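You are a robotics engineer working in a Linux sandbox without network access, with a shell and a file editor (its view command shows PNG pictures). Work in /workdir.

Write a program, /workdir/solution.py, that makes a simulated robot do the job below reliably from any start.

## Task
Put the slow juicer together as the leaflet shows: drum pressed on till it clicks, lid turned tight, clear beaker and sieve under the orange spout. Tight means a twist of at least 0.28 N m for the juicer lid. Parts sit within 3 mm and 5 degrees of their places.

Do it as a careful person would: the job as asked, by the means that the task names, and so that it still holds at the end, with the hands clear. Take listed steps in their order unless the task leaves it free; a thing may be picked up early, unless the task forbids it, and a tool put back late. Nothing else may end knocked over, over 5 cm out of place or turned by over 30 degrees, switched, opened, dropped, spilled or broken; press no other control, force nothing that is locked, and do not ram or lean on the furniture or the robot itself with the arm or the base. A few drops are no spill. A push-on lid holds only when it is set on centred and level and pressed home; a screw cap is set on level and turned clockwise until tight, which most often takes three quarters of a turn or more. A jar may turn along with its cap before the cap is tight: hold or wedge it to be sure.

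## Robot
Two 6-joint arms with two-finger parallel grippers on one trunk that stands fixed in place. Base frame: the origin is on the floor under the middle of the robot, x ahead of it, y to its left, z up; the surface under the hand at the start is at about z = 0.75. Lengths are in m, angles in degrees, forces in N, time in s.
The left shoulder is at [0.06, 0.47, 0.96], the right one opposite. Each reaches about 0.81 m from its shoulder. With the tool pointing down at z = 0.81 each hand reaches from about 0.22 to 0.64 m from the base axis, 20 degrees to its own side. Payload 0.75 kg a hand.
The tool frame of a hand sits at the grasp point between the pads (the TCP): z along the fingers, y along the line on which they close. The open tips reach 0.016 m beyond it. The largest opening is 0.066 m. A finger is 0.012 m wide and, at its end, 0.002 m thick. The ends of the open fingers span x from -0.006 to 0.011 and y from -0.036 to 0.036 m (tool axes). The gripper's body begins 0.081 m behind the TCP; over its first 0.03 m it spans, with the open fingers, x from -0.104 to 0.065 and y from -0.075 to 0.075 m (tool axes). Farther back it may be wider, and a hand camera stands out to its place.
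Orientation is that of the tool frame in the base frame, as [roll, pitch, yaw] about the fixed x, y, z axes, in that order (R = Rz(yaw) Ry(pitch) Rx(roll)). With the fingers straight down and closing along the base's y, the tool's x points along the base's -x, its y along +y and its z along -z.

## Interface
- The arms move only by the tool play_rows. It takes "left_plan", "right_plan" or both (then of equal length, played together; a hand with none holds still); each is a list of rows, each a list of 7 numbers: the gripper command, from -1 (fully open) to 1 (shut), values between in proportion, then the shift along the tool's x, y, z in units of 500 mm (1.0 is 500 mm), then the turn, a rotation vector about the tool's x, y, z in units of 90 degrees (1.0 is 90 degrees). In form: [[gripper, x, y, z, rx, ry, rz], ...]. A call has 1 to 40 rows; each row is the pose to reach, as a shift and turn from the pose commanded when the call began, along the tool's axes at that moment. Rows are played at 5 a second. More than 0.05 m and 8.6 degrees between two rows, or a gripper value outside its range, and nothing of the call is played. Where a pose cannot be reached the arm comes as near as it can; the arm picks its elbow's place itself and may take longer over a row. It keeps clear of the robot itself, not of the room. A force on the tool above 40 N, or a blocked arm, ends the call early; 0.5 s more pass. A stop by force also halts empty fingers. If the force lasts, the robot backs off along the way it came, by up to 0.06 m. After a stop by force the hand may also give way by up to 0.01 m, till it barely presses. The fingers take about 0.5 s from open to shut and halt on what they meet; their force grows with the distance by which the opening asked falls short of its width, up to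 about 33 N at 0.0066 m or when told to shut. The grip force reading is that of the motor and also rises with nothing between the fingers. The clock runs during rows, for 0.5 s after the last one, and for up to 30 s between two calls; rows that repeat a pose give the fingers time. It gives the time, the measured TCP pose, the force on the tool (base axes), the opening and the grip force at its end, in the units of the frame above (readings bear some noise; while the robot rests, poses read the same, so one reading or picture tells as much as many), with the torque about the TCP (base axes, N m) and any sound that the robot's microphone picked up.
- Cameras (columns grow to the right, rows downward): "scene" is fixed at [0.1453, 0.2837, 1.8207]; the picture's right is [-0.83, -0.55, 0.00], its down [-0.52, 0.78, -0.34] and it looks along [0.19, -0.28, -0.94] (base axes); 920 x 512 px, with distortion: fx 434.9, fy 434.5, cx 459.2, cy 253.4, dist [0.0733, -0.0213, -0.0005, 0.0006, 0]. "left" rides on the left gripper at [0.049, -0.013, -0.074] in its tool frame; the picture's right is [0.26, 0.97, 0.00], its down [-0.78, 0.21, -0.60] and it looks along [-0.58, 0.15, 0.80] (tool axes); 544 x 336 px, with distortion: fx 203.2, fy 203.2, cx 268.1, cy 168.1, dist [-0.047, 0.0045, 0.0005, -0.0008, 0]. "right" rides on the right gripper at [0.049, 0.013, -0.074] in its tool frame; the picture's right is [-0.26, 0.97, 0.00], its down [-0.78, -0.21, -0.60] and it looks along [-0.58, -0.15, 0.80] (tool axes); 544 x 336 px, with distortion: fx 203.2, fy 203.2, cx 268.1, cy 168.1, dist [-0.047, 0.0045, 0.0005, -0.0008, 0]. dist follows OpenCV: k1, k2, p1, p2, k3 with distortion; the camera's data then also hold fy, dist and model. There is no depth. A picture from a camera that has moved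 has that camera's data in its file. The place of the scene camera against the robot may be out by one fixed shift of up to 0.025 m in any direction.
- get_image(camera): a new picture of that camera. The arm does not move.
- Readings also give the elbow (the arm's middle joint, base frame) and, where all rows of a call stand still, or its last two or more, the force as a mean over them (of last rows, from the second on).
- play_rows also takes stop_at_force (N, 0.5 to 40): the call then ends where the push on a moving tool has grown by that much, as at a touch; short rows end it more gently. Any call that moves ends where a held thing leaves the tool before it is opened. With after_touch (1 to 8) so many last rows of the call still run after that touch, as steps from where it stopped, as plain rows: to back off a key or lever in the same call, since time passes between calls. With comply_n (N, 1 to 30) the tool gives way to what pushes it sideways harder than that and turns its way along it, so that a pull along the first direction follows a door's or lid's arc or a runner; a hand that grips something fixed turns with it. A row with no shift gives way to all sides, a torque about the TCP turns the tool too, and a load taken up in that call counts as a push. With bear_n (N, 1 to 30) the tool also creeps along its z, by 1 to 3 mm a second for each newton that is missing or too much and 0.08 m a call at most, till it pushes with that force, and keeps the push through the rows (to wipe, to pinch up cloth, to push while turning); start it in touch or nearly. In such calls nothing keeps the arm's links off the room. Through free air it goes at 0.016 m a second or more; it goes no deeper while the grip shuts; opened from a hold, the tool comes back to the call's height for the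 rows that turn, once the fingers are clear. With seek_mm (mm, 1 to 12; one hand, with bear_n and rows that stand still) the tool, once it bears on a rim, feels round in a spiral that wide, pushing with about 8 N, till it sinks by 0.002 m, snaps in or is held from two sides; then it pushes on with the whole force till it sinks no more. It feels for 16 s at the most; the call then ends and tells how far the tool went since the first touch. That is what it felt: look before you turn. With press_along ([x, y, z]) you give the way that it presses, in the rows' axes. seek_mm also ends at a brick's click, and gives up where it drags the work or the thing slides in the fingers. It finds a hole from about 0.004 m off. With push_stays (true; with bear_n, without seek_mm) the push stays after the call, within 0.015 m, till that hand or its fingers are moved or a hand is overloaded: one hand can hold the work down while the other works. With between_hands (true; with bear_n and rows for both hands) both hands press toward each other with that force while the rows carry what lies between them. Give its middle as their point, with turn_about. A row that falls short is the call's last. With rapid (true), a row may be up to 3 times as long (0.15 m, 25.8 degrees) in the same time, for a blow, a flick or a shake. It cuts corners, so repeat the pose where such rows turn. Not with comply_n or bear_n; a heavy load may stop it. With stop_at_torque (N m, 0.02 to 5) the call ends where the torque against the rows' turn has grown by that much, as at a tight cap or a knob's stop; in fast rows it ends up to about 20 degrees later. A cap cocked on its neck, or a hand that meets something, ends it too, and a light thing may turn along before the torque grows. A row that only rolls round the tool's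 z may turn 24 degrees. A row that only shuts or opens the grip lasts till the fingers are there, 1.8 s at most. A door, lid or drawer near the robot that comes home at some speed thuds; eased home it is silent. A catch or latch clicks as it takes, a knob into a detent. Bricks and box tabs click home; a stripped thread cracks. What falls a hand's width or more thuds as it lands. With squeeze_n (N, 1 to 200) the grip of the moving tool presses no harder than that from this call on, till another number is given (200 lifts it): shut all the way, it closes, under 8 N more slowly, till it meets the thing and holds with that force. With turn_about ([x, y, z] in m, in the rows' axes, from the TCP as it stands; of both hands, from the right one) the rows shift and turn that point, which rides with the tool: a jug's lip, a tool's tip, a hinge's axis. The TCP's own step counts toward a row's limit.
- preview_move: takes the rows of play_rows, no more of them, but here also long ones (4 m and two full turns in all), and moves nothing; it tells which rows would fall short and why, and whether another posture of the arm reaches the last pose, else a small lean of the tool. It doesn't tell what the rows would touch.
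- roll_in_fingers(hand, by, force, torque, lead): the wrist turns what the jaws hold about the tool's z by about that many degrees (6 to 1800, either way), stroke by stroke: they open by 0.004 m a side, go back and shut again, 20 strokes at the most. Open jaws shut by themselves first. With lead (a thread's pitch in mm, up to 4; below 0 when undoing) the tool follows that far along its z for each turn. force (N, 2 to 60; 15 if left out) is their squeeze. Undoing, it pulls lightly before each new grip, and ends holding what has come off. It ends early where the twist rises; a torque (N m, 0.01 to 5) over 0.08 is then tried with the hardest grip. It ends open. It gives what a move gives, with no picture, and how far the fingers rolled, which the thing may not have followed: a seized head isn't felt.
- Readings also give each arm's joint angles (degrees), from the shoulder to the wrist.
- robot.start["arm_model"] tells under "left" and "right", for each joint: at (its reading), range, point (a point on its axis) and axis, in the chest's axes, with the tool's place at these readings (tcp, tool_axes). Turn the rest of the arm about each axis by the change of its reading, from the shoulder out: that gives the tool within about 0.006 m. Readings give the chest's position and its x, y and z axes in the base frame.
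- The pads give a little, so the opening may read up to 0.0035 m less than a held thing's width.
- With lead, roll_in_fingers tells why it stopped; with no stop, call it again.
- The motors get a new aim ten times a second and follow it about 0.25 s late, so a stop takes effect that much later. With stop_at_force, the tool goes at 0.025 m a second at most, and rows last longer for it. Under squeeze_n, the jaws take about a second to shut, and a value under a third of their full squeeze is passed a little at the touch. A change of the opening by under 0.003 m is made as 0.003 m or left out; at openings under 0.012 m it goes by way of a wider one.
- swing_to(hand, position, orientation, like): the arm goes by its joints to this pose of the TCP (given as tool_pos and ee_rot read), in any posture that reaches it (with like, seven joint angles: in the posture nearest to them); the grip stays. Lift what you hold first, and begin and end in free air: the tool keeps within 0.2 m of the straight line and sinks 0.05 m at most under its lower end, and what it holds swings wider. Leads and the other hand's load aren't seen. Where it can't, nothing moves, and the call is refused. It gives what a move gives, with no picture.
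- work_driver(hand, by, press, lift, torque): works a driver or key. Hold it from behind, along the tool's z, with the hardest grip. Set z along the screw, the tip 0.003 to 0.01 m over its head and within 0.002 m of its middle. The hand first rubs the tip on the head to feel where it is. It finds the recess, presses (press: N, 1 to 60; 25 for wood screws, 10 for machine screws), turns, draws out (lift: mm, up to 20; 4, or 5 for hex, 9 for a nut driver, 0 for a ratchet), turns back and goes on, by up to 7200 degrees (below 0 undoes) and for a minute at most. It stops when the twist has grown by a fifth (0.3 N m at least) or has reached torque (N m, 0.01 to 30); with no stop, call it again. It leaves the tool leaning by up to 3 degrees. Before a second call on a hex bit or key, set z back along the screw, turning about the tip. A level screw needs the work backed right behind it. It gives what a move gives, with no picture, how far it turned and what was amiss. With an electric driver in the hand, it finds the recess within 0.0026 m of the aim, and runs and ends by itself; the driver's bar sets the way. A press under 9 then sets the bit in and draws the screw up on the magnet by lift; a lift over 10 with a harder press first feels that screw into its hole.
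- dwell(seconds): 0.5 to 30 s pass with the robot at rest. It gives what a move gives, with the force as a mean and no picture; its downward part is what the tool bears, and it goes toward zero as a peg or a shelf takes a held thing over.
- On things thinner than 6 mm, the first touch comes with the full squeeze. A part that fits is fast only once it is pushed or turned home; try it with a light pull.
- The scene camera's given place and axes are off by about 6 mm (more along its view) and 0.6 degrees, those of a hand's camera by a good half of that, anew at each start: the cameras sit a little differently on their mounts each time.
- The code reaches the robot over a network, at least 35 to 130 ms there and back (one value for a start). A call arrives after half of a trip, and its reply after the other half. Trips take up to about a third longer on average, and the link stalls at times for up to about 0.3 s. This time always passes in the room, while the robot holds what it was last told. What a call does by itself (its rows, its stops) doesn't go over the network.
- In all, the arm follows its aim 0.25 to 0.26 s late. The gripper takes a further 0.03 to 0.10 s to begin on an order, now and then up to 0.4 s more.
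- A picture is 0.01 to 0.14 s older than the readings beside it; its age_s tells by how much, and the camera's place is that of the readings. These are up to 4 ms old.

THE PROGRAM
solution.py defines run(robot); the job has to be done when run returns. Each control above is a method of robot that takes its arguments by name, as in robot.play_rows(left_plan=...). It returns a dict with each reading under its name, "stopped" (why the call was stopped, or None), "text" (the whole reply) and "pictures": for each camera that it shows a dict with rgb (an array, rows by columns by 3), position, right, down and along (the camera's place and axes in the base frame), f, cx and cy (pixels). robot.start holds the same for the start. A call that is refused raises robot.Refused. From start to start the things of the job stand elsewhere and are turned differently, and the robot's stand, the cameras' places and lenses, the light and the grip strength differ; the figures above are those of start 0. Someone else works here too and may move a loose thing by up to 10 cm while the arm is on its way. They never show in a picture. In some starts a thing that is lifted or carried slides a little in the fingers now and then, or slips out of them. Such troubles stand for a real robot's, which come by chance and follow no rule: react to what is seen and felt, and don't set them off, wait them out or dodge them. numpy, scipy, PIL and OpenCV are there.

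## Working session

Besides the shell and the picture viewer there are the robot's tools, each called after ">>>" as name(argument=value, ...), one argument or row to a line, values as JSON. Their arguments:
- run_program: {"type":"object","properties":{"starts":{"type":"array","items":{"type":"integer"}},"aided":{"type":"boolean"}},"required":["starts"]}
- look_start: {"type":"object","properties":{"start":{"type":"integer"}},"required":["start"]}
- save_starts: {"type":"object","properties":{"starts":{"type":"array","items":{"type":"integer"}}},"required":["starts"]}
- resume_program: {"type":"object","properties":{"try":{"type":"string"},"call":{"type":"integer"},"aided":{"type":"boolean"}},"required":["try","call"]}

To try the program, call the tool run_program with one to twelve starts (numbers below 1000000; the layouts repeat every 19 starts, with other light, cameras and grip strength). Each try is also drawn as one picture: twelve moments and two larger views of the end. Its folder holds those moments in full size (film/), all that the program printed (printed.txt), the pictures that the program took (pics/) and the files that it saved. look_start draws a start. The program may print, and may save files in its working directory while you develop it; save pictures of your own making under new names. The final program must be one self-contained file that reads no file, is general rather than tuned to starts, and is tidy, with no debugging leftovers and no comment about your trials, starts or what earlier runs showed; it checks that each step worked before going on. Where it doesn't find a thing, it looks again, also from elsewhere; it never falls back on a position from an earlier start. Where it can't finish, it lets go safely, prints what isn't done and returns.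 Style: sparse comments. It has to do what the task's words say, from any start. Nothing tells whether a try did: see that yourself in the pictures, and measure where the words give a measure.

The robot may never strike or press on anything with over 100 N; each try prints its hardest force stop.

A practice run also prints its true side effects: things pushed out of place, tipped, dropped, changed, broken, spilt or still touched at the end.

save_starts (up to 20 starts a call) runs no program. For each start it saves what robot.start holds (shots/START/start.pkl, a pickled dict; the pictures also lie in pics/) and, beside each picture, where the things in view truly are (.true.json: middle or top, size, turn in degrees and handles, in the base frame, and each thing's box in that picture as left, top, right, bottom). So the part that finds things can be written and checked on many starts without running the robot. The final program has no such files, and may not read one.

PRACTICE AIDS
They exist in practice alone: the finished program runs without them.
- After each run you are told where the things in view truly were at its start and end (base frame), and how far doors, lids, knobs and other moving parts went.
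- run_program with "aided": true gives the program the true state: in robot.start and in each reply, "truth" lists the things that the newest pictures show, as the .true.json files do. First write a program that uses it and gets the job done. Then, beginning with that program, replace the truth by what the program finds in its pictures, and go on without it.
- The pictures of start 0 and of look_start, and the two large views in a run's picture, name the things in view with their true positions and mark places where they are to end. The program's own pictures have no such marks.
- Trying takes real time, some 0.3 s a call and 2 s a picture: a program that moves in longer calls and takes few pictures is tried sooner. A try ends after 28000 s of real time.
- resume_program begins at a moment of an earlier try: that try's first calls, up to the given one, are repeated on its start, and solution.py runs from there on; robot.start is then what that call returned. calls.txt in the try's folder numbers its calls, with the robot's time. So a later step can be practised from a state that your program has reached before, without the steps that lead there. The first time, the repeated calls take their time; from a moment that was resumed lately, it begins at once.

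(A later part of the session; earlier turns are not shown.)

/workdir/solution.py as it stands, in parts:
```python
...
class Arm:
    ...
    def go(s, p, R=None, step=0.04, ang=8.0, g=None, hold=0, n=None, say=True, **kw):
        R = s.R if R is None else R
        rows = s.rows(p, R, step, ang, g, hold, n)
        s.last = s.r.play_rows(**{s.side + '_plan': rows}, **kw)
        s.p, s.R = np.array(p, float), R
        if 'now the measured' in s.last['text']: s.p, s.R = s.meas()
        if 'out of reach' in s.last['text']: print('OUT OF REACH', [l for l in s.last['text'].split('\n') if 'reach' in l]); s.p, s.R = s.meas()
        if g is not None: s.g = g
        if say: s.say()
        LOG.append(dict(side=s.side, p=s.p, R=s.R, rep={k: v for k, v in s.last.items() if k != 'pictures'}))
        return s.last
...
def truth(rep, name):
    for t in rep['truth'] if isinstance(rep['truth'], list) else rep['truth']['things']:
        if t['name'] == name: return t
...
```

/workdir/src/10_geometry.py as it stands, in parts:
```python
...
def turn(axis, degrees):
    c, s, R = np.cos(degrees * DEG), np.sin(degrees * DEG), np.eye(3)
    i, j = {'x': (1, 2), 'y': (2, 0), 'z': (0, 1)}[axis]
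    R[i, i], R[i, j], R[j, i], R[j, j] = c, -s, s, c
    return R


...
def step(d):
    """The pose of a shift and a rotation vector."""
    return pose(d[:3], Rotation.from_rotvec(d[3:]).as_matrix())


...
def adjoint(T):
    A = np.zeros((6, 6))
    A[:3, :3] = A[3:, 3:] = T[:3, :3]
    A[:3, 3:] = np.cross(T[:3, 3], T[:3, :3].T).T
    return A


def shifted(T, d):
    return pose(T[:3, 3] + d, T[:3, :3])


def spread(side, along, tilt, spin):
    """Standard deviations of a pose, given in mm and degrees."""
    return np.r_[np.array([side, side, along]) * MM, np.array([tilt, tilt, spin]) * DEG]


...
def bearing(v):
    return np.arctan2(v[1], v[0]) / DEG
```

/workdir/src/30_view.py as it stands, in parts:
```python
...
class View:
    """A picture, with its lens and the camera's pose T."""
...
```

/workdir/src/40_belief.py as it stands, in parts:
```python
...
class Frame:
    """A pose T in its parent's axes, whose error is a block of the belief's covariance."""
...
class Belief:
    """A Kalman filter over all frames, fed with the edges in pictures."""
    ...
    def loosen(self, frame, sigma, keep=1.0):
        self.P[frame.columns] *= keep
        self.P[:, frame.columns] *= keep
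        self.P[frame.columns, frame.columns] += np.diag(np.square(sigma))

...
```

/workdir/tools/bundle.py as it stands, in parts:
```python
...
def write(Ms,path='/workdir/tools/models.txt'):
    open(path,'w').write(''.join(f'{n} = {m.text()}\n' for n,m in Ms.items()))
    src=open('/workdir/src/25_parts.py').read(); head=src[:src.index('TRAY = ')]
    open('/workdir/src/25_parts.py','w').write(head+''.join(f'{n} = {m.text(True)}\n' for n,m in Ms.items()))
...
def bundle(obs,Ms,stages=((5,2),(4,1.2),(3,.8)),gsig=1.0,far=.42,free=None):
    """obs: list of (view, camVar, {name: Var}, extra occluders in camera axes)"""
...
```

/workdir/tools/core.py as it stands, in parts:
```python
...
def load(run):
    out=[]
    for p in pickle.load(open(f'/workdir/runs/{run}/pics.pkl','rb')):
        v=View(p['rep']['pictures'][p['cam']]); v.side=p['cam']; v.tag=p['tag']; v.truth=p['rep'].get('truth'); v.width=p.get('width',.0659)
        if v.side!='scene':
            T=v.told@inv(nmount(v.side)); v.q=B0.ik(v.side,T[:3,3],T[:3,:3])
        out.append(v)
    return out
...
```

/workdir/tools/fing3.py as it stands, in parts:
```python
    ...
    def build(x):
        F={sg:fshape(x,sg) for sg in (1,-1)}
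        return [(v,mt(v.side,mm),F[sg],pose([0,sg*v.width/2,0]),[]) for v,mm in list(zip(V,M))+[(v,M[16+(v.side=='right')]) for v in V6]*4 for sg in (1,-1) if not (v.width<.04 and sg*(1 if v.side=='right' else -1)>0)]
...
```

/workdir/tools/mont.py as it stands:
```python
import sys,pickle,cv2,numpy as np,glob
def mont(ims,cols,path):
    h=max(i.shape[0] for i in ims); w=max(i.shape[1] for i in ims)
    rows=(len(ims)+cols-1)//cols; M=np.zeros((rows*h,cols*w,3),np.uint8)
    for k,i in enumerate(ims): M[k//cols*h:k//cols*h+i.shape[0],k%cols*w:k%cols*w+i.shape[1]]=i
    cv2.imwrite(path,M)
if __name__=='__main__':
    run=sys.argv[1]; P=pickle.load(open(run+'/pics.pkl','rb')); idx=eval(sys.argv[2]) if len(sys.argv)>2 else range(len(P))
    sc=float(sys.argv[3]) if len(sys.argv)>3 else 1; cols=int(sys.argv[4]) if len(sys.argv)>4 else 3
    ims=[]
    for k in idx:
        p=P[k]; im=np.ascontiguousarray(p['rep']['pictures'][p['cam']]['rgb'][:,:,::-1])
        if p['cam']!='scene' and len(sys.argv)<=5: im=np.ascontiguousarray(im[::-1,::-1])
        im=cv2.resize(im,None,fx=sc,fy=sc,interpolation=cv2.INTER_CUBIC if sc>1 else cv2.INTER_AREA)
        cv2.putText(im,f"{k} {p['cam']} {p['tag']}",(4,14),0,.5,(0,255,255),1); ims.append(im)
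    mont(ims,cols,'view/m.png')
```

```bash
cd /workdir
head -62 runs/006_start8/printed.txt | cut -c1-120; python3 - <<'EOF'
import json,glob
for s in range(19):
    T={}
    for c in ('scene','left','right'):
        for t in json.load(open(f'/workdir/shots/{s}/pics/000_{c}.true.json'))['things']: T[t['name']]=t
    print(s,*[(T[n]['centre'][:2],T[n]['yaw']) if n in T else None for n in ('slow juicer base','left juicer tray','right juicer tray')])
EOF
```

```text
 right t 1.2 cmd [ 0.3  -0.35  1.05] err [0.  1.  1.4] rot [-0.1  0.1 -0.1] F [4.7, 3.3, 2.0] T [-0.04, 0.03, -0.05] w 0
 left t 3.8 cmd [0.42 0.06 0.93] err [-1.9 -1.1 -6.9] rot [0.2 0.5 0.1] F [4.7, -7.0, -1.8] T [-0.02, 0.13, 0.14] w 0.06
[ 51.3465  20.5729   0.      94.3257 -13.8855  31.5101  22.3032]
S 0.15 [0.22 0.66 0.22 0.38 0.07 0.23] [3.7, -5.8, -2.0]
S 0.30 [0.21 0.65 0.15 0.69 0.41 0.2 ] [2.6, -3.8, -1.5]
S 0.45 [0.23 0.64 0.21 0.73 0.35 0.27] [3.6, -4.0, -0.3]
S 0.60 [0.23 0.6  0.53 0.93 0.44 0.14] [2.4, -3.7, 1.0]
S 0.75 [0.23 0.64 0.59 0.31 0.59 1.1 ] [3.0, -2.3, 1.4]
S 0.90 [0.21 0.6  0.78 1.07 1.11 1.06] [0.8, -1.2, -0.2]
S 1.05 [0.24 0.6  1.05 1.05 0.72 1.12] [2.7, -1.8, 1.2]
S 1.20 [0.45 0.63 1.06 0.88 1.15 1.37] [1.1, 0.7, 2.3]
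S 1.35 [0.48 0.68 1.03 1.37 1.21 1.59] [-0.4, -0.7, 1.9]
S 1.50 [0.51 0.83 1.25 1.43 1.46 1.54] [1.5, -0.3, 2.0]
S 1.35 [0.52 0.89 1.23 1.65 1.48 1.37] [-0.4, -0.7, 1.7]
S 1.20 [0.55 0.92 1.15 1.32 1.51 1.4 ] [0.6, 0.3, 0.3]
S 1.05 [0.57 0.86 1.29 0.86 0.89 1.47] [1.7, -2.2, 1.6]
S 0.90 [0.52 0.86 1.25 1.13 1.3  1.11] [-2.2, 2.9, -1.4]
S 0.75 [0.54 0.87 1.24 0.86 0.71 1.  ] [-1.4, -0.9, -2.2]
S 0.60 [0.5  0.89 1.16 0.63 0.62 0.82] [-0.4, 0.7, -1.9]
S 0.45 [0.43 0.88 1.01 0.84 0.75 0.48] [-1.2, 1.8, -3.2]
S 0.30 [0.39 0.84 0.87 0.51 0.58 0.37] [-0.5, -0.6, -3.1]
S 0.15 [0.3  0.83 0.72 0.45 0.43 0.16] [-0.5, 0.7, -3.7]
S -0.00 [ 0.35  0.73  0.66 -0.12 -0.03  0.41] [2.0, -3.4, -3.2]
S -0.15 [ 0.27  0.64  0.45 -0.06  0.06  0.26] [0.7, -0.4, -4.5]
S -0.30 [ 0.05  0.4   0.36 -0.04 -0.36  0.02] [0.9, -3.0, -3.3]
S -0.45 [-0.07  0.37  0.19  0.15 -0.3  -0.76] [-0.7, -0.3, -5.0]
S -0.60 [-0.15 -0.02  0.17  0.32 -0.45 -1.1 ] [0.4, -1.6, -3.8]
S -0.75 [-0.13 -0.05  0.04 -0.93 -0.68 -0.75] [1.9, -0.6, -2.9]
S -0.90 [-0.19 -0.13 -0.18 -0.58 -0.97 -0.98] [-0.2, -1.9, -3.5]
S -1.05 [-0.4  -0.35 -0.38 -0.42 -1.2  -1.33] [0.5, -2.3, -2.7]
S -1.20 [-0.41 -0.41 -0.51 -0.39 -1.12 -1.38] [-0.8, -1.4, -4.4]
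S -1.35 [-0.43 -0.64 -0.66 -1.38 -1.19 -1.37] [0.1, -0.2, -3.6]
S -1.50 [-0.52 -0.76 -0.96 -0.98 -1.57 -1.59] [1.9, -2.6, -2.7]
S -1.35 [-0.52 -0.77 -1.04 -1.32 -1.41 -1.3 ] [1.4, -1.8, -2.7]
S -1.20 [-0.49 -0.81 -0.99 -1.18 -1.34 -1.09] [2.2, -4.5, -0.9]
S -1.05 [-0.51 -0.78 -1.02 -0.65 -1.   -1.34] [0.9, -1.6, -1.0]
S -0.90 [-0.52 -0.78 -1.02 -0.51 -0.91 -1.39] [2.4, -2.5, -0.8]
S -0.75 [-0.47 -0.81 -0.93 -1.14 -0.31 -0.4 ] [2.4, -1.6, -0.8]
S -0.60 [-0.52 -0.79 -0.61 -0.55 -0.57 -0.51] [3.8, -3.8, 0.7]
S -0.45 [-0.52 -0.85 -0.4  -0.21 -0.58 -0.7 ] [2.1, -2.7, 1.9]
S -0.30 [-0.38 -0.8  -0.23 -0.77 -0.48 -0.01] [2.2, -2.0, 1.7]
S -0.15 [-0.3  -0.8  -0.05 -0.06 -0.17 -0.05] [-0.7, 0.6, 2.2]
S 0.00 [-0.28 -0.8   0.12  0.15 -0.07 -0.1 ] [-0.2, 0.3, 1.9]
S 0.15 [-0.19 -0.74  0.18  0.05  0.03  0.15] [1.3, -0.4, 1.6]
S 0.30 [-0.15 -0.34  0.3   0.54  0.58  0.33] [-1.6, 1.7, 2.0]
dwell [-0.08 -0.24  0.22  0.53  0.66  0.41] [-0.8, 0.2, 2.1]
dwell [-0.08 -0.25  0.35  0.67  0.62  0.22] [-0.9, 0.5, 1.7]
dwell [-0.05 -0.25  0.44  0.6   0.53  0.31] [0.1, 0.3, 1.1]
H 0 1 [-0.12 -0.21  0.42 -0.06 -0.1  -0.18]
H 0 -1 [ 0.04 -0.22  0.37  0.18  0.13 -0.01]
H 1 1 [ 0.01  0.74  0.25  0.47  0.59 -0.18]
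H 1 -1 [ 0.1  -0.86  0.23 -0.84 -0.02  0.89]
H 2 1 [ 0.06 -0.62  0.38  0.24  0.42 -0.09]
H 2 -1 [ 0.03 -0.69  0.09  0.72  0.27 -0.48]
H 3 1 [ 0.03 -0.59  0.04  0.48  0.27 -0.52]
H 3 -1 [ 0.04 -0.56  0.07  0.07  0.18 -0.48]
H 4 1 [ 0.02 -0.56  0.09  0.1   0.47 -0.36]
H 4 -1 [ 0.04 -0.56  0.12  0.29 -0.24 -0.18]
H 5 1 [ 0.01 -0.55  0.15  0.3   0.24  0.36]
H 5 -1 [ 0.01 -0.53  0.17 -0.22 -0.11  0.01]
 left t 82.4 cmd [0.36 0.13 1.  ] err [-3.1  0.7 -4.2] rot [ 0.5  0.2 -0.6] F [-2.0, 2.5, -3.3] T [0.0, -0.06, -0.09] w 
 left t 83.4 cmd [0.3  0.12 1.  ] err [ 2.9 -1.5 -2.5] rot [ 0.3  0.1 -0.4] F [5.3, -7.1, 1.2] T [0.02, 0.04, -0.1] w 0.
0 ([0.55, 0.055], -90.0) ([0.433, 0.392], -90.0) ([0.429, -0.291], -91.0)
1 ([0.6, 0.055], -90.0) ([0.495, 0.36], -90.0) ([0.475, -0.275], -91.0)
2 ([0.55, 0.005], -90.0) ([0.433, 0.327], -92.0) ([0.434, -0.318], -93.0)
3 ([0.5, 0.005], -90.0) None ([0.385, -0.307], -88.0)
4 ([0.5, 0.005], -90.0) None ([0.395, -0.3], -90.0)
5 ([0.55, 0.005], -90.0) ([0.445, 0.31], -90.0) ([0.44, -0.305], -90.0)
6 ([0.6, -0.045], -90.0) ([0.481, 0.272], -92.0) ([0.484, -0.354], -87.0)
7 ([0.547, -0.097], -90.0) ([0.432, 0.235], -94.0) ([0.436, -0.406], -91.0)
8 ([0.45, 0.005], -90.0) ([0.336, 0.327], -88.0) ([0.345, -0.3], -90.0)
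9 ([0.606, -0.046], -88.0) None ([0.477, -0.359], -90.0)
10 ([0.61, -0.047], -88.0) ([0.485, 0.269], -87.0) ([0.488, -0.356], -91.0)
11 ([0.602, 0.056], -92.0) ([0.481, 0.37], -92.0) ([0.482, -0.254], -87.0)
12 ([0.5, 0.055], -90.0) ([0.39, 0.371], -92.0) ([0.381, -0.254], -92.0)
13 ([0.55, 0.055], -90.0) ([0.445, 0.36], -90.0) ([0.437, -0.26], -87.0)
14 ([0.5, 0.055], -90.0) ([0.383, 0.393], -88.0) ([0.382, -0.259], -87.0)
15 ([0.55, 0.005], -90.0) None ([0.437, -0.315], -92.0)
16 ([0.464, -0.046], -93.0) ([0.331, 0.261], -92.0) ([0.332, -0.392], -89.0)
17 ([0.5, 0.055], -90.0) ([0.379, 0.368], -92.0) ([0.395, -0.25], -90.0)
18 ([0.5, 0.055], -90.0) ([0.375, 0.385], -91.0) ([0.386, -0.266], -91.0)
```

```bash
cd /workdir && python3 - <<'EOF'
import pickle,numpy as np
for s in range(19):
    c=pickle.load(open(f'shots/{s}/start.pkl','rb'))
    if s==0: print([k for k in c]); print(c['arm_model']['left']); print(c['text'][-700:])
    print(s,[v for k,v in c.items() if 'chest' in k][0],c['arm_model']['left']['joints'][1]['point'] if 'joints' in c['arm_model']['left'] else '',np.round(c['pictures']['scene']['position'],2),c['pictures']['scene']['rgb'].shape,c['pictures']['left']['rgb'].shape,round(c['pictures']['left']['f']),round(c['pictures']['right']['f']))
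L=pickle.load(open('runs/005_start11/log.pkl','rb')); r=L[8]['rep']; print([k for k in r]); print(r['text'][:900])
EOF
```

```text
['stopped', 'text', 'time_s', 'left_tool_pos', 'left_ee_rot', 'left_contact_force', 'left_torque', 'left_width', 'left_grip_force', 'left_joint angles', 'left_elbow', 'right_tool_pos', 'right_ee_rot', 'right_contact_force', 'right_torque', 'right_width', 'right_grip_force', 'right_joint angles', 'right_elbow', 'chest position', 'chest axes', 'pictures', 'arm_model']
{'at': [54.48, 28.68, 0.0, 61.85, 0.09, 90.86, 54.12], 'range': [[-175.0, 175.0], [-104.0, 70.0], [0.0, 0.0], [2.0, 178.0], [-175.0, 175.0], [-105.0, 126.0], [-175.0, 175.0]], 'point': [[0.06, 0.47, -0.0481], [0.06, 0.47, 0.0], [0.06, 0.47, 0.0], [0.174, 0.3103, 0.2346], [0.2902, 0.1475, 0.2327], [0.3483, 0.0661, 0.2318], [0.3467, 0.0681, 0.1271]], 'axis': [[0.0, 0.0, -1.0], [0.8139, 0.581, 0.0], [0.0, 0.0, 0.0], [0.8139, 0.581, 0.0], [-0.5809, 0.8139, 0.0094], [0.8139, 0.581, -0.0016], [0.0154, -0.0189, 0.9997]], 'slides': [False, False, False, False, False, False, False], 'tcp': [0.3453, 0.0699, 0.0321], 'tool_axes': [[-0.9999, 0.0054, 0.0148], [0.0057, 0.9998, 0.0188], [-0.0147, 0.0189, -0.9997]]}
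time_s: 0.0
left_tool_pos: [0.3452, 0.0697, 0.9921]
left_ee_rot: [178.9, -0.8, 179.7]
left_contact_force: [-0.3, 0.4, 0.2]
left_torque: [0.06, 0.01, 0.04]
left_width: 0.066
left_grip_force: 0.1
left_joint angles: [54.5, 28.7, 0.0, 61.9, 0.1, 90.9, 54.1]
left_elbow: [0.1742, 0.3099, 1.1951]
right_tool_pos: [0.2932, -0.1991, 1.0996]
right_ee_rot: [-179.1, -0.7, -179.8]
right_contact_force: [-0.1, -0.3, -0.3]
right_torque: [-0.03, 0.05, 0.01]
right_width: 0.066
right_grip_force: 0.1
right_joint angles: [49.3, 0.9, 0.0, 81.5, 0.0, 98.8, 49.1]
right_elbow: [0.102, -0.421, 1.2591]
chest position: [-0.0001, -0.0002, 0.9599]
chest axes: [[1.0, -0.0002, 0.0], [0.0002, 1.0, 0.0], [0.0, 0.0, 1.0]]
0 [-0.0001, -0.0002, 0.9599]  [0.15 0.28 1.82] (512, 920, 3) (336, 544, 3) 203 203
1 [-0.0, 0.0001, 0.96]  [0.23 0.25 1.81] (512, 920, 3) (336, 544, 3) 203 203
2 [0.0002, -0.0001, 0.9601]  [-0.07 -0.67  1.92] (512, 920, 3) (336, 544, 3) 203 203
3 [0.0002, 0.0, 0.9599]  [0.09 0.25 1.78] (512, 920, 3) (336, 544, 3) 203 203
4 [-0.0001, 0.0001, 0.9602]  [-0.01 -0.05  1.79] (512, 920, 3) (336, 544, 3) 203 203
5 [-0.0, 0.0001, 0.9597]  [0.2  0.1  1.83] (512, 920, 3) (336, 544, 3) 203 203
6 [-0.0, -0.0001, 0.9599]  [0.21 0.21 1.79] (512, 920, 3) (336, 544, 3) 203 203
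7 [-0.0, 0.0002, 0.9602]  [0.11 0.04 1.81] (512, 920, 3) (336, 544, 3) 203 203
8 [0.0, -0.0001, 0.9599]  [ 0.06 -0.18  1.81] (512, 920, 3) (336, 544, 3) 203 203
9 [0.0001, -0.0001, 0.9599]  [0.27 0.18 1.81] (512, 920, 3) (336, 544, 3) 203 203
10 [0.0, -0.0, 0.96]  [0.12 0.29 2.12] (512, 920, 3) (336, 544, 3) 203 203
11 [0.0, -0.0002, 0.96]  [0.27 0.03 1.84] (512, 920, 3) (336, 544, 3) 203 203
12 [0.0, -0.0, 0.9602]  [ 0.03 -0.12  1.78] (512, 920, 3) (336, 544, 3) 203 203
13 [-0.0001, 0.0, 0.96]  [0.2  0.13 1.83] (512, 920, 3) (336, 544, 3) 203 203
14 [0.0001, 0.0001, 0.96]  [-0.    0.83  1.91] (512, 920, 3) (336, 544, 3) 203 203
15 [-0.0, 0.0, 0.96]  [ 0.19 -0.12  1.83] (512, 920, 3) (336, 544, 3) 203 203
16 [-0.0, -0.0001, 0.96]  [-0.06  0.79  1.83] (512, 920, 3) (336, 544, 3) 203 203
17 [0.0002, 0.0002, 0.9599]  [0.03 0.74 1.96] (512, 920, 3) (336, 544, 3) 203 203
18 [-0.0, 0.0001, 0.96]  [0.12 0.2  1.84] (512, 920, 3) (336, 544, 3) 203 203
['stopped', 'text', 'time_s', 'left_tool_pos', 'left_ee_rot', 'left_contact_force', 'left_torque', 'left_width', 'left_grip_force', 'left_joint angles', 'left_elbow', 'right_tool_pos', 'right_ee_rot', 'right_contact_force', 'right_torque', 'right_width', 'right_grip_force', 'right_joint angles', 'right_elbow', "left joints allow a turn about the tool's z of", 'chest position', 'chest axes', 'truth']
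time_s: 11.7
left_tool_pos: [0.6021, 0.0539, 0.8704]
left_ee_rot: [-179.9, 42.7, 142.4]
left_contact_force: [2.9, -2.6, 5.6]
left_torque: [0.24, 0.03, 0.11]
left_width: 0.066
left_grip_force: 0.0
left_joint angles: [37.5, 48.5, 0.0, 60.5, 0.5, 28.4, -0.5]
left_elbow: [0.2697, 0.309, 1.1138]
right_tool_pos: [0.3003, -0.3455, 1.0496]
right_ee_rot: [179.6, -0.5, 180.0]
right_contact_force: [3.4, 1.9, 1.2]
right_torque: [-0.03, 0.04, -0.07]
right_width: 0.066
right_grip_force: 0.1
right_joint angles: [27.0, -16.4, 0.0, 109.4, 0.6, 87.4, 26.9]
right_elbow: [0.035, -0.4831, 1.2651]
left joints allow a turn about the tool's z of: [170.0, -170.0]
chest position: [-0.0001, -0.0002, 0.96]
chest axes: [[1.0, 0.0, 0.0002], [0.0, 1.0, 0.0], [-0.0002, 0.0, 1.0]]
```

```bash
cd /workdir/src && cat > 50_arm.py <<'EOF'


# ---------------------------------------------------------------- arms

UPPER, FORE, PALM, CRANK = .3058, .3, .1997, 11.23
LIMITS = np.array([(-170, 170), (-88, 78), (-5, 160), (-165, 165), (-100, 120), (-165, 165)])
OPEN = 66 * MM


class Trouble(Exception):
    """A step that did not work out."""


def chain(q):
    """The tool's pose in the shoulder's axes, and each joint's twist."""
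    T, twists = np.eye(4), []
    for angle, axis, length in zip(q, 'zyyzyz', (0, UPPER, FORE, 0, 0, PALM)):
        way = T[:3, 'xyz'.index(axis)]
        twists.append(np.r_[np.cross(T[:3, 3], way), way])
        R = turn(axis, angle)
        T = T @ pose(R[:, 2] * length, R)
    return T, np.array(twists).T


def solve(T, near):
    """The joint angles, nearest to near, that give the tool this pose; None out of reach."""
    wrist = T[:3, 3] - T[:3, 2] * PALM
    span = norm(wrist)
    if not .1 < span < UPPER + FORE - MM:
        return None
    heading, slope = bearing(wrist), np.arccos(wrist[2] / span) / DEG
    upper = slope - np.arccos((UPPER ** 2 + span ** 2 - FORE ** 2) / (2 * UPPER * span)) / DEG
    fore = slope + np.arccos((FORE ** 2 + span ** 2 - UPPER ** 2) / (2 * FORE * span)) / DEG
    M = (turn('z', heading) @ turn('y', fore)).T @ T[:3, :3]
    options = [np.array([heading, upper, fore - upper, bearing(s * M[:2, 2]), s * np.arccos(np.clip(M[2, 2], -1, 1)) / DEG,
                         bearing(s * M[2, :2] * [-1, 1])]) for s in (1, -1)]
    return min(options, key=lambda q: norm(q - near))


def pointing(heading, tilt):
    """Tool axes with the fingers leaning from straight down toward a heading, the camera beneath them."""
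    return turn('z', heading) @ turn('y', 180 - tilt)


class Joints(Frame):
    """The tool as the joint readings q place it; T holds the readings' offsets."""
    q = None

    def world(self):
        return self.parent.world() @ chain(self.q + self.T)[0]

    def sway(self, size):
        J = self.parent.sway(size)
        J[:, self.columns] += adjoint(self.parent.world()) @ chain(self.q + self.T)[1] * DEG
        return J

    def correct(self, error):
        self.T = self.T + error


class Arm:
    SLACK = spread(.6, .6, .15, .15)
    REACH = .585

    def __init__(self, robot, belief, name):
        self.robot, self.belief, self.name = robot, belief, name
        self.side = 1 if name == 'left' else -1
        start = robot.start
        self.shoulder = np.add(start['chest position'], start['arm_model'][name]['point'][1]).round(3)
        self.stand = Frame(belief, pose(self.shoulder), spread(3, 2, .6, .6))
        self.joints = Joints(belief, np.zeros(6), (1.5, 1.5, 1.5, 3.5, 3, 3.5), self.stand)
        self.hand = Frame(belief, np.eye(4), self.SLACK, self.joints)
        mount = inv(self.reading(start)) @ View(start['pictures'][name]).told
        self.camera = Frame(belief, mount, spread(2, 4, .22, .22), self.hand)
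        self.fingers = [Frame(belief, np.eye(4), spread(.1, .1, .01, .01), self.hand, FINGERS[s]) for s in (1, -1)]
        self.lag = {1: np.array([.25, .6, .1, 0, 0, 0]), -1: np.array([-.25, -.6, -.5, 0, 0, 0])}
        self.opening = OPEN
        self.read(start)
        self.command = self.joints.q

    def reading(self, reply):
        R = Rotation.from_euler('xyz', reply[self.name + '_ee_rot'], degrees=True).as_matrix()
        return pose(reply[self.name + '_tool_pos'], R)

    def read(self, reply):
        rough = np.delete(reply[self.name + '_joint angles'], 2) * [-self.side, 1, 1, -self.side, 1, -self.side]
        rough += [0, CRANK, -CRANK, 0, 0, 0]
        q = solve(shifted(self.reading(reply), -self.shoulder), rough)
        q = rough if q is None or norm(q - rough) > 4 else q
        keep = 1.0 if self.joints.q is None else np.exp(-norm(q - self.joints.q) / 40)
        self.joints.q, self.hand.T = q, step(keep * gap(np.eye(4), self.hand.T))
        self.belief.loosen(self.hand, self.SLACK * np.sqrt(1 - keep ** 2), keep)
        self.width, self.reply = reply[self.name + '_width'], reply
        self.force = np.array(reply[self.name + '_contact_force'])
        self.torque = np.array(reply[self.name + '_torque'])
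        for finger, side in zip(self.fingers, (1, -1)):
            finger.T = pose((0, side * self.width / 2, 0))

    @property
    def pose(self):
        return self.hand.world()

    def heading(self, point):
        return bearing(point - self.shoulder)

    def stretch(self, T):
        return norm(T[:3, 3] - T[:3, 2] * PALM - self.shoulder)

    def angles(self, T, near=None):
        """The readings at which the hand truly has this pose; None where it cannot."""
        near = self.joints.q * [1, 1, 1, .3, 1, .3] if near is None else near
        q = solve(inv(self.stand.world()) @ T @ inv(self.hand.T), near + self.joints.T)
        if q is None or self.stretch(T) > self.REACH + .012:
            return None
        q = q - self.joints.T
        return q if (q > LIMITS[:, 0]).all() and (q < LIMITS[:, 1]).all() else None

    def pose_at(self, q):
        return self.stand.world() @ chain(q + self.joints.T)[0] @ self.hand.T

    def play(self, commands, **options):
        """Plays joint commands as rows, split where they are too long."""
        path = [self.command]
        for q in commands:
            d = gap(chain(path[-1])[0], chain(q)[0])
            count = int(max(norm(d[:3]) / .036, norm(d[3:]) / DEG / 6, abs(q - path[-1]).max() / 9)) + 1
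            path += list(np.linspace(path[-1], q, count + 1)[1:])
        grip = float(np.clip(1 - 2 * self.opening / OPEN, -1, 1))
        for first in range(1, len(path), 40):
            origin, part = chain(self.command)[0], path[first:first + 40]
            rows = [[grip, *(gap(origin, chain(q)[0]) / ([.5] * 3 + [np.pi / 2] * 3)).tolist()] for q in part]
            reply = self.robot.play_rows(**{self.name + '_plan': rows}, **options)
            self.read(reply)
            halted = reply['stopped'] or 'now the measured' in reply['text']
            self.command = self.joints.q if halted else part[-1]
            if halted:
                return False
        return True

    def follow(self, path, free=True, **options):
        """Goes through joint readings, leading each joint by what its friction holds it back."""
        commands, last, lead = [], self.joints.q, self.command - self.joints.q
        for q in path:
            way = np.where(abs(q - last) > .02, np.sign(q - last), 0)
            lead = np.choose(way.astype(int) + 1, [self.lag[-1], lead, self.lag[1]])
            commands.append(q + lead)
            last = np.where(way == 0, last, q)
        before = self.joints.q
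        done = self.play(commands + commands[-1:], **options)
        if done and free:
            for j in range(3):
                if way[j] and abs(path[-1][j] - before[j]) > .08:
                    lag = self.lag[way[j]]
                    lag[j] = np.clip(lag[j] + .7 * (path[-1][j] - self.joints.q[j]), -2.5, 2.5)
        return done

    def glide(self, *goals, pace=.03, **options):
        """Moves the hand along straight lines, by pace a row."""
        path, T, q = [], self.pose, self.joints.q
        for goal in goals:
            d = gap(T, goal)
            count = int(max(norm(d[:3]), norm(d[3:]) * .2) / pace) + 1
            for share in np.arange(1, count + 1) / count:
                q = self.angles(T @ step(d * share), q)
                if q is None:
                    raise Trouble(f'the {self.name} arm cannot reach')
                path.append(q)
            T = goal
        return self.follow(path, **options)

    def swing(self, goal):
        """Moves the hand by the joints' shortest way."""
        q = self.angles(goal)
        if q is None:
            raise Trouble(f'the {self.name} arm cannot reach')
        return self.follow([q])

    def settle(self, goal, within=1.2 * MM, tries=4):
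        for _ in range(tries):
            if norm(self.pose[:3, 3] - goal[:3, 3]) < within:
                break
            self.glide(goal)

    def grip(self, opening, rows=3, **options):
        self.opening = opening
        self.play([self.command] * rows, **options)

    def look(self):
        view = View(self.robot.get_image(camera=self.name)['pictures'][self.name])
        view.camera, view.T = self.camera, self.camera.world()
        return view
EOF
cd ../tools && cat > dbg.py <<'EOF'


# ================================================================ development hooks
import pickle, time, traceback
np.set_printoptions(precision=3, suppress=True, linewidth=200)
NAMES = {'slow juicer base': 'base', 'green wiper cage': 'cage', 'clear juice beaker': 'clear', 'froth sieve': 'sieve', 'orange seal': 'seal', 'cone strainer': 'strainer', 'black pulp beaker': 'black', 'brown auger': 'auger', 'cream feed cone': 'cone', 'black pusher': 'pusher', 'juicing drum': 'drum', 'juicer lid': 'lid', 'left juicer tray': 'ltray', 'right juicer tray': 'rtray'}
KEYS = ('time_s', 'left_', 'right_', 'left j', 'right j', 'chest')
class Tap:
    """records every call"""
    def __init__(s, robot):
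        s.robot, s.start, s.Refused, s.calls, s.truth, s.pics = robot, robot.start, robot.Refused, [], {}, 0
        s.note(robot.start)
    def note(s, r):
        for t in r.get('truth') or []:
            if t['name'] in NAMES: s.truth[NAMES[t['name']]] = t
    def __getattr__(s, name):
        def call(**kw):
            r = getattr(s.robot, name)(**kw); s.note(r); s.calls.append((name, kw, r))
            if name == 'get_image': s.pics += 1
            else:
                odd = [l for l in r['text'].split('\n') if l and not l.startswith(KEYS) and not l.startswith('truth')]
                if odd or r['stopped']: print('   call', len(s.calls), 'says', r['stopped'], '|', ' '.join(odd)[:400])
            return r
        return call
    def tp(s, name):
        t = s.truth[name]
        return pose([*t['centre'][:2], t['foot_top_z'][0]], turn('z', t['yaw'] + 90))
    def tell(s, name):
        t = s.truth.get(name)
        return t and (t['centre'], t['foot_top_z'], t['yaw'], t['tilt'])
    def dump(s):
        pickle.dump((dict(s.start), s.calls), open('tape.pkl', 'wb'))
def mm(v): return (np.asarray(v) * 1000).round(1).tolist()
EOF
cat > x1.py <<'EOF'
def aim(arm,point,heading,tilt,dist,off=14):
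    R=pointing(heading,tilt); d=R@[-np.sin(off*DEG),arm.side*.06,np.cos(off*DEG)]
    return pose(point-d*dist-R@arm.camera.T[:3,3],R)
def run(robot):
    tap=Tap(robot); b=Belief(); arms=[Arm(tap,b,n) for n in ('left','right')]
    try:
        for a in arms:
            up=a.pose.copy(); up[2,3]=1.08; a.glide(up)
            g=pose([.27,a.side*.50,1.10],pointing(0,0)); a.swing(g); print('park',mm(a.pose[:3,3]-g[:3,3]),a.lag)
        tap.get_image(camera='scene')
        for a in arms:
            tray=tap.tp('ltray' if a.side>0 else 'rtray')[:3,3]+[0,0,.02]; base=tap.tp('base')[:3,3]+[0,0,.05]
            for p,h,t,d in ((tray,0,-5,.30),(tray+[0,a.side*.07,0],a.side*10,15,.24),(tray-[0,a.side*.06,0],-a.side*45,20,.24),(base,-a.side*50,25,.26),(base,-a.side*15,30,.22)):
                g=aim(a,p,h,t,d); q=a.angles(g)
                if q is None: print('skip',g[:3,3],a.stretch(g)); continue
                a.swing(g); e=[mm(a.pose[:3,3]-g[:3,3])]
                for k in range(2): a.glide(g); e.append(mm(a.pose[:3,3]-g[:3,3]))
                print(a.name,g[:3,3],q.round(0),e,a.lag[1][:3],a.lag[-1][:3]); a.look()
            a.swing(pose([.27,a.side*.50,1.10],pointing(0,0)))
    except Exception: traceback.print_exc()
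    tap.dump()
EOF
cat > build.py <<'EOF'
import glob,sys
src=''.join(open(f).read() for f in sorted(glob.glob('/workdir/src/*.py')))
for extra in sys.argv[1:]: src+='\n'+open('/workdir/tools/'+extra+'.py').read()
compile(src,'solution.py','exec'); open('/workdir/solution.py','w').write(src); print(len(src.split('\n')),'lines')
EOF
python3 build.py dbg x1
```

```text
660 lines
```

>>> run_program(
  starts=[10],
  aided=true,
)

```text
start 10: the program ran to its end; ended at 0 s after 0 calls; force stops 0; side effects: none; picture: runs/007_start10/film.png
truly, at the start (base frame, m): slow juicer base middle [0.61, -0.047, 0.813], turned -88.0 degrees; green wiper cage middle [0.544, 0.17, 0.781], turned -87.0 degrees; clear juice beaker middle [0.422, 0.37, 0.786], turned -87.0 degrees; froth sieve middle [0.427, 0.276, 0.769], turned -87.0 degrees; orange seal middle [0.431, 0.194, 0.759], turned -87.0 degrees; cone strainer middle [0.544, -0.373, 0.786], turned -91.0 degrees; black pulp beaker middle [0.542, -0.467, 0.786], turned -91.0 degrees; brown auger middle [0.428, -0.255, 0.788], turned -91.0 degrees; cream feed cone middle [0.432, -0.347, 0.771], turned -91.0 degrees; black pusher middle [0.431, -0.441, 0.79], turned -91.0 degrees; juicing drum middle [0.536, 0.327, 0.779], turned -87.0 degrees; juicer lid middle [0.54, -0.263, 0.796], turned -91.0 degrees; left juicer tray middle [0.485, 0.269, 0.756], turned -87.0 degrees; right juicer tray middle [0.488, -0.356, 0.756], turned -91.0 degrees; bar spoon middle [0.625, -0.41, 0.754], turned 88.0 degrees
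truly, at the end (base frame, m): slow juicer base middle [0.61, -0.047, 0.813], turned -88.0 degrees; green wiper cage middle [0.544, 0.17, 0.781], turned -87.0 degrees; clear juice beaker middle [0.422, 0.37, 0.786], turned -87.0 degrees; froth sieve middle [0.427, 0.276, 0.769], turned -87.0 degrees; orange seal middle [0.431, 0.194, 0.759], turned -87.0 degrees; cone strainer middle [0.544, -0.373, 0.786], turned -91.0 degrees; black pulp beaker middle [0.542, -0.467, 0.786], turned -91.0 degrees; brown auger middle [0.428, -0.255, 0.788], turned -91.0 degrees; cream feed cone middle [0.432, -0.347, 0.771], turned -91.0 degrees; black pusher middle [0.431, -0.441, 0.79], turned -91.0 degrees; juicing drum middle [0.536, 0.327, 0.779], turned -87.0 degrees; juicer lid middle [0.54, -0.263, 0.796], turned -91.0 degrees; left juicer tray middle [0.485, 0.269, 0.756], turned -87.0 degrees; right juicer tray middle [0.488, -0.356, 0.756], turned -91.0 degrees; bar spoon middle [0.625, -0.41, 0.754], turned 88.0 degrees
Traceback (most recent call last):
  File "solution.py", line 646, in run
    up=a.pose.copy(); up[2,3]=1.08; a.glide(up)
                                    ~~~~~~~^^^^
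  File "solution.py", line 578, in glide
    raise Trouble(f'the {self.name} arm cannot reach')
<run_path>.Trouble: the left arm cannot reach
```

```bash
cd /workdir/tools && sed -i '/up=a.pose.copy/d' x1.py && python3 build.py dbg x1
```

```text
659 lines
```

>>> run_program(
  starts=[10],
  aided=true,
)

```text
start 10: the program ran to its end; ended at 51 s after 37 calls; force stops 0; side effects: none; picture: runs/008_start10/film.png
truly, at the start (base frame, m): slow juicer base middle [0.61, -0.047, 0.813], turned -88.0 degrees; green wiper cage middle [0.544, 0.17, 0.781], turned -87.0 degrees; clear juice beaker middle [0.422, 0.37, 0.786], turned -87.0 degrees; froth sieve middle [0.427, 0.276, 0.769], turned -87.0 degrees; orange seal middle [0.431, 0.194, 0.759], turned -87.0 degrees; cone strainer middle [0.544, -0.373, 0.786], turned -91.0 degrees; black pulp beaker middle [0.542, -0.467, 0.786], turned -91.0 degrees; brown auger middle [0.428, -0.255, 0.788], turned -91.0 degrees; cream feed cone middle [0.432, -0.347, 0.771], turned -91.0 degrees; black pusher middle [0.431, -0.441, 0.79], turned -91.0 degrees; juicing drum middle [0.536, 0.327, 0.779], turned -87.0 degrees; juicer lid middle [0.54, -0.263, 0.796], turned -91.0 degrees; left juicer tray middle [0.485, 0.269, 0.756], turned -87.0 degrees; right juicer tray middle [0.488, -0.356, 0.756], turned -91.0 degrees; bar spoon middle [0.625, -0.41, 0.754], turned 88.0 degrees
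truly, at the end (base frame, m): slow juicer base middle [0.61, -0.047, 0.813], turned -88.0 degrees; green wiper cage middle [0.544, 0.17, 0.781], turned -87.0 degrees; clear juice beaker middle [0.422, 0.37, 0.786], turned -87.0 degrees; froth sieve middle [0.427, 0.276, 0.769], turned -87.0 degrees; orange seal middle [0.431, 0.194, 0.759], turned -87.0 degrees; cone strainer middle [0.544, -0.373, 0.786], turned -91.0 degrees; black pulp beaker middle [0.542, -0.467, 0.786], turned -91.0 degrees; brown auger middle [0.428, -0.255, 0.788], turned -91.0 degrees; cream feed cone middle [0.432, -0.347, 0.771], turned -91.0 degrees; black pusher middle [0.431, -0.441, 0.79], turned -91.0 degrees; juicing drum middle [0.536, 0.327, 0.779], turned -87.0 degrees; juicer lid middle [0.54, -0.263, 0.796], turned -91.0 degrees; right juicer tray middle [0.488, -0.356, 0.756], turned -91.0 degrees
park [0.3, 2.8, -0.8] {1: array([-1.086,  0.6  , -0.026,  0.   ,  0.   ,  0.   ]), -1: array([-0.25 , -0.585, -0.5  ,  0.   ,  0.   ,  0.   ])}
park [-0.3, 0.0, 1.8] {1: array([0.25 , 0.6  , 0.203, 0.   , 0.   , 0.   ]), -1: array([ 0.134, -0.406, -0.5  ,  0.   ,  0.   ,  0.   ])}
left [0.48  0.264 0.987] [-25.  37.  56.  -2.  91. -25.] [[-3.1, -2.6, -1.9], [-1.3, -8.1, -0.4], [-2.8, -7.0, -2.7]] [-0.229  0.547 -0.116] [-0.124 -0.767 -0.758]
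left [0.436 0.329 0.92 ] [-25.  18. 100.  11.  51. -41.] [[-1.1, -5.8, 1.0], [-1.7, -3.6, -0.9], [-1.6, -2.5, -1.6]] [ 0.053  0.655 -0.31 ] [-0.124 -0.7   -0.92 ]
left [0.44  0.252 0.915] [-27.  21.  98.  -9.  43.  24.] [[1.8, -0.9, 1.7], [0.5, -0.9, 1.3], [-0.4, -2.6, 1.0]] [ 0.053  0.662 -0.081] [-0.464 -0.7   -0.787]
skip [0.552 0.018 0.955] 0.6099140433014111
skip [ 0.54  -0.028  0.918] 0.6220619630630806
right [ 0.482 -0.352  0.988] [15. 31. 66.  1. 88. 15.] [[-0.8, 1.9, -1.8], [0.2, 2.6, 0.8], [0.6, 2.6, 0.9]] [0.12  0.426 0.588] [-0.11  -0.754 -0.495]
right [ 0.438 -0.416  0.92 ] [ 11.  13. 106.  -7.  47.  25.] [[-3.3, 2.2, -1.1], [-1.4, 1.5, -0.3], [-0.7, 0.8, -0.6]] [0.12  0.448 0.422] [-0.306 -0.685 -0.519]
right [ 0.442 -0.341  0.915] [ 14.  16. 104.  15.  43. -41.] [[-0.1, 0.1, -1.2], [2.3, 1.0, 0.2], [-0.6, 0.6, -0.3]] [0.135 0.348 0.292] [-0.306 -0.793 -0.463]
right [ 0.552 -0.114  0.955] [ 34.  48.  48.   8.  61. -19.] [[-1.1, 0.0, -2.8], [-0.4, 0.9, -2.1], [0.8, -0.1, 1.9]] [0.023 0.229 0.292] [-0.52  -0.919 -0.289]
right [ 0.539 -0.067  0.917] [ 45.  52.  48. -18.  54.  37.] [[0.1, -1.7, -2.2], [0.1, -2.1, -2.2], [-0.2, -2.4, -2.5]] [0.169 0.065 0.642] [-0.52  -1.266 -0.289]
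```

```bash
cd /workdir/tools && cat > tape.py <<'EOF'
from core import *
def loadtape(run):
    run=glob.glob(f'/workdir/runs/{run}*')[0]
    return pickle.load(open(run+'/tape.pkl','rb'))
class Fake:
    def __init__(s,start): s.start=start
def joints(run):
    start,calls=loadtape(run); b=Belief(); A={n:Arm(Fake(start),b,n) for n in ('left','right')}; out=[]
    for k,(name,kw,r) in enumerate(calls):
        if name!='play_rows': continue
        for n,a in A.items():
            if n+'_plan' in kw:
                q0=a.joints.q; rows=kw[n+'_plan']; T=chain(a.command)[0]@step(np.array(rows[-1][1:])*([.5]*3+[np.pi/2]*3)); a.read(r); c0=a.command; a.command=solve(T,a.joints.q)
                out.append((k+1,n,len(rows),q0,c0,a.command,a.joints.q,a.force,r['time_s']))
                if r['stopped']: a.command=a.joints.q
    return out
if __name__=='__main__':
    for k,n,rows,q0,c0,c,q,F,t in joints(sys.argv[1]): print(k,n[0],rows,'%.1f'%t,'dcmd',(c-c0)[:3].round(2),'moved',(q-q0)[:3].round(2),'lead',(c-q).round(2),F)
EOF
python3 tape.py 008
```

```text
1 l 15 3.6 dcmd [ 64.75 -66.52  63.83] moved [ 66.41 -65.94  63.91] lead [-1.66 -0.58 -0.08  1.26  0.35 -1.63] [ 5.  -0.2  2.4]
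2 r 9 6.1 dcmd [-41.27 -30.78  26.14] moved [-41.57 -30.45  25.89] lead [ 0.3  -0.32  0.25 -0.58 -0.01  0.46] [4.3 1.  2.6]
4 l 11 9.1 dcmd [-33.82  54.25 -41.43] moved [-35.41  52.75 -40.1 ] lead [-0.07  0.92 -1.41  0.64  0.56 -0.33] [-6.8  3.3 -1.8]
5 l 2 10.1 dcmd [-0.84  0.23 -0.64] moved [-0.41  0.72 -1.45] lead [-0.49  0.43 -0.59  0.88  0.04 -0.28] [-8.   3.8 -1.7]
6 l 2 11.2 dcmd [ 0.42 -1.41  1.11] moved [-0.04 -0.14  0.67] lead [-0.04 -0.85 -0.16  0.69  0.27 -0.27] [10.7 -4.8  1.9]
8 l 6 13.2 dcmd [  0.91 -19.66  43.48] moved [  0.79 -19.83  43.31] lead [ 0.08 -0.67  0.01  1.32  0.23 -1.06] [ 6.5 -2.6 -0.6]
9 l 2 14.2 dcmd [0.22 1.31 0.09] moved [ 0.19 -0.08  0.53] lead [ 0.1   0.72 -0.43  1.1   0.7  -0.94] [ 1.2 -0.6  2.2]
10 l 2 15.2 dcmd [ 0.08  0.12 -0.73] moved [ 0.14  0.2  -0.17] lead [ 0.05  0.65 -0.99  1.13  0.36 -0.9 ] [-5.4  1.5 -0.9]
12 l 11 18.2 dcmd [-2.53  3.25 -2.47] moved [-2.13  3.23 -2.73] lead [-0.35  0.66 -0.73  0.78  0.22 -0.39] [-2.5  2.   0. ]
13 l 2 19.3 dcmd [-0.16  0.01  0.61] moved [ 0.03 -0.02  0.07] lead [-0.54  0.69 -0.19  1.09 -0.05 -0.65] [-1.1  1.5  0.9]
14 l 2 20.3 dcmd [-0.18 -0.    0.09] moved [-0.26  0.08 -0.08] lead [-0.46  0.61 -0.02  1.05 -0.14 -0.66] [1.5 0.  1.1]
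16 l 12 23.5 dcmd [ 35.71 -38.19  -1.  ] moved [ 36.83 -37.42  -0.28] lead [-1.59 -0.16 -0.75  1.71  0.34 -1.9 ] [ 1.9 -0.6 -0.8]
17 r 10 26.2 dcmd [ 23.69  48.19 -32.01] moved [ 23.93  47.51 -31.27] lead [ 0.06  0.35 -0.49 -0.18 -0.12  0.22] [-6.8 -2.9 -2.2]
18 r 2 27.2 dcmd [-0.12 -1.01  0.01] moved [-0.01 -0.   -0.51] lead [-0.04 -0.65  0.02 -0.32 -0.39  0.23] [-2.7 -0.5 -2. ]
19 r 2 28.2 dcmd [-0.12 -0.17  0.7 ] moved [-0.    0.01 -0.04] lead [-0.16 -0.83  0.75 -0.3  -0.32  0.23] [5.6 1.6 1.5]
21 r 6 30.2 dcmd [ -4.37 -17.87  40.09] moved [ -4.2  -18.04  40.49] lead [-0.33 -0.66  0.35 -0.56 -0.44  0.54] [ 6.   0.8 -1.2]
22 r 2 31.3 dcmd [-0.15  1.18 -1.08] moved [-0.16  0.07 -0.2 ] lead [-0.32  0.46 -0.53 -0.55 -0.25  0.6 ] [-6.3  0.  -0.1]
23 r 2 32.3 dcmd [-0.04  0.02 -0.02] moved [-0.17  0.11 -0.08] lead [-0.2   0.37 -0.48 -0.66 -0.18  0.64] [-6.1 -1.1  0.4]
25 r 11 35.3 dcmd [ 3.27  2.8  -1.38] moved [ 2.93  2.86 -1.25] lead [ 0.14  0.3  -0.6  -0.18  0.15 -0.37] [-6.1 -1.3 -0.2]
26 r 2 36.4 dcmd [ 0.02 -1.13 -0.06] moved [ 0.01  0.05 -0.25] lead [ 0.15 -0.88 -0.41 -0.38  0.47  0.01] [ 2.7  0.2 -1.9]
27 r 2 37.4 dcmd [ 0.01 -0.14  1.  ] moved [-0.02 -0.24  0.35] lead [ 0.18 -0.78  0.24 -0.46  0.15  0.4 ] [ 5.8  0.2 -1.5]
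29 r 9 40.0 dcmd [ 20.04  33.04 -57.38] moved [ 20.24  32.08 -56.59] lead [-0.03  0.18 -0.56  0.36 -0.15 -0.11] [-9.2 -6.6 -1.9]
30 r 2 41.1 dcmd [-0.44 -1.14 -0.07] moved [ 0.07 -0.09  0.13] lead [-0.54 -0.88 -0.75  0.47  0.34 -0.23] [ 0.2  0.7 -3.1]
31 r 2 42.1 dcmd [-0.16 -0.06 -0.16] moved [-0.16  0.01 -0.79] lead [-0.54 -0.95 -0.12  0.45 -0.45 -0.16] [-3.5 -2.5 -2.5]
33 r 8 44.5 dcmd [11.44  5.59  1.61] moved [10.7   4.65  1.  ] lead [ 0.2  -0.01  0.5  -0.37 -0.49  0.63] [-2.1 -2.   0. ]
34 r 2 45.5 dcmd [ 0.12 -1.15  0.14] moved [0.15 0.01 0.05] lead [ 0.18 -1.16  0.59  0.3  -0.58  0.  ] [ 3.3  3.6 -1.3]
35 r 2 46.6 dcmd [ 0.02 -0.17  0.11] moved [0.02 0.01 0.01] lead [ 0.18 -1.34  0.69  0.34 -0.71 -0.03] [ 3.2  2.7 -2.5]
37 r 17 50.8 dcmd [-53.47 -68.64  49.04] moved [-54.12 -69.75  49.88] lead [ 0.84 -0.24 -0.15 -0.74  0.56  0.65] [3.8 1.  2.8]
```

```bash
cd /workdir/tools && python3 - <<'EOF'
from tape import *
start,calls=loadtape('008'); b=Belief(); A={n:Arm(Fake(start),b,n) for n in ('left','right')}
E=[]
for k,(name,kw,r) in enumerate(calls):
    if name!='play_rows': continue
    for n,a in A.items():
        a.read(r); rough=np.delete(r[n+'_joint angles'],2)*[-a.side,1,1,-a.side,1,-a.side]+[0,CRANK,-CRANK,0,0,0]
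        E.append(a.joints.q-rough)
        if n=='right' and k<14: print(k,r['right_tool_pos'],r['right_ee_rot'],r['right_joint angles'])
print(np.std(E,0),np.mean(E,0))
EOF
cat > x2.py <<'EOF'
def swing_to(a,q):
    T=shifted(chain(q)[0],a.shoulder); like=np.insert((q-[0,CRANK,-CRANK,0,0,0])*[-a.side,1,1,-a.side,1,-a.side],2,0)
    r=a.robot.swing_to(hand=a.name,position=T[:3,3].tolist(),orientation=Rotation.from_matrix(T[:3,:3]).as_euler('xyz',degrees=True).tolist(),like=like.tolist())
    a.read(r); a.command=q
def run(robot):
    tap=Tap(robot); b=Belief(); arms=[Arm(tap,b,n) for n in ('left','right')]; out=[]
    try:
        for a in arms: swing_to(a,a.angles(pose([.27,a.side*.50,1.10],pointing(0,0)))); print((a.command-a.joints.q).round(2),a.reply['time_s'])
        for a,P in ((arms[0],([.40,.03,.95],-52,28)),(arms[1],([.36,-.3,.9],-10,28))):
            q=a.angles(pose(P[0],pointing(*P[1:]))); swing_to(a,q); print(q,(a.command-a.joints.q).round(2),a.reply['time_s'])
            def log(tag): print(a.name[0],tag,'cmd',(a.command-q).round(2),'at',(a.joints.q-q).round(2),'tcp',mm(chain(a.joints.q)[0][:3,3]-chain(q)[0][:3,3]))
            for k in range(6): a.play([q]*(1 if k<3 else 6)); log('still')
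            for k in range(2): a.read(tap.dwell(seconds=2)); log('dwell')
            for d in (3,-3,3,-3):
                a.play([q+d*np.array([1,1,1,0,0,0])]); a.play([q+x*np.array([1,1,1,0,0,0]) for x in np.linspace(d,0,5)]+[q]); log('back from %d'%d)
                a.play([q]); log('still'); a.read(tap.dwell(seconds=3)); log('dwell')
            swing_to(a,a.angles(pose([.27,a.side*.50,1.10],pointing(0,0))))
    except Exception: traceback.print_exc()
    tap.dump()
EOF
python3 build.py dbg x2
```

```text
0 [0.3705, -0.2693, 1.0813] [-179.3, -1.0, -179.9] [32.9, 3.0, 0.0, 82.4, 0.0, 95.9, 32.8]
1 [0.2697, -0.5, 1.1018] [179.5, 0.5, -180.0] [-8.7, -27.5, 0.0, 108.3, 0.6, 98.8, -8.7]
3 [0.2693, -0.5, 1.1013] [179.4, 0.4, -180.0] [-8.7, -27.5, 0.0, 108.4, 0.6, 98.8, -8.7]
4 [0.2692, -0.5, 1.1013] [179.4, 0.4, -180.0] [-8.7, -27.6, 0.0, 108.5, 0.6, 98.8, -8.7]
5 [0.269, -0.5001, 1.1012] [179.4, 0.4, -180.0] [-8.8, -27.6, 0.0, 108.5, 0.6, 98.8, -8.7]
7 [0.2689, -0.5001, 1.1011] [179.4, 0.4, -180.0] [-8.8, -27.6, 0.0, 108.5, 0.6, 98.8, -8.7]
8 [0.2689, -0.5001, 1.101] [179.4, 0.4, -180.0] [-8.8, -27.6, 0.0, 108.5, 0.7, 98.8, -8.7]
9 [0.2688, -0.5001, 1.101] [179.4, 0.4, -180.0] [-8.8, -27.6, 0.0, 108.6, 0.7, 98.8, -8.7]
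11 [0.2686, -0.5001, 1.1008] [179.4, 0.4, 179.9] [-8.8, -27.6, 0.0, 108.6, 0.7, 98.8, -8.7]
12 [0.2686, -0.5001, 1.1008] [179.4, 0.4, 179.9] [-8.8, -27.6, 0.0, 108.6, 0.7, 98.8, -8.7]
13 [0.2685, -0.5001, 1.1008] [179.4, 0.4, 179.9] [-8.8, -27.6, 0.0, 108.6, 0.7, 98.8, -8.7]
[0.043 0.044 0.042 0.051 0.04  0.072] [ 0.007 -0.004  0.017 -0.013 -0.045  0.012]
658 lines
```

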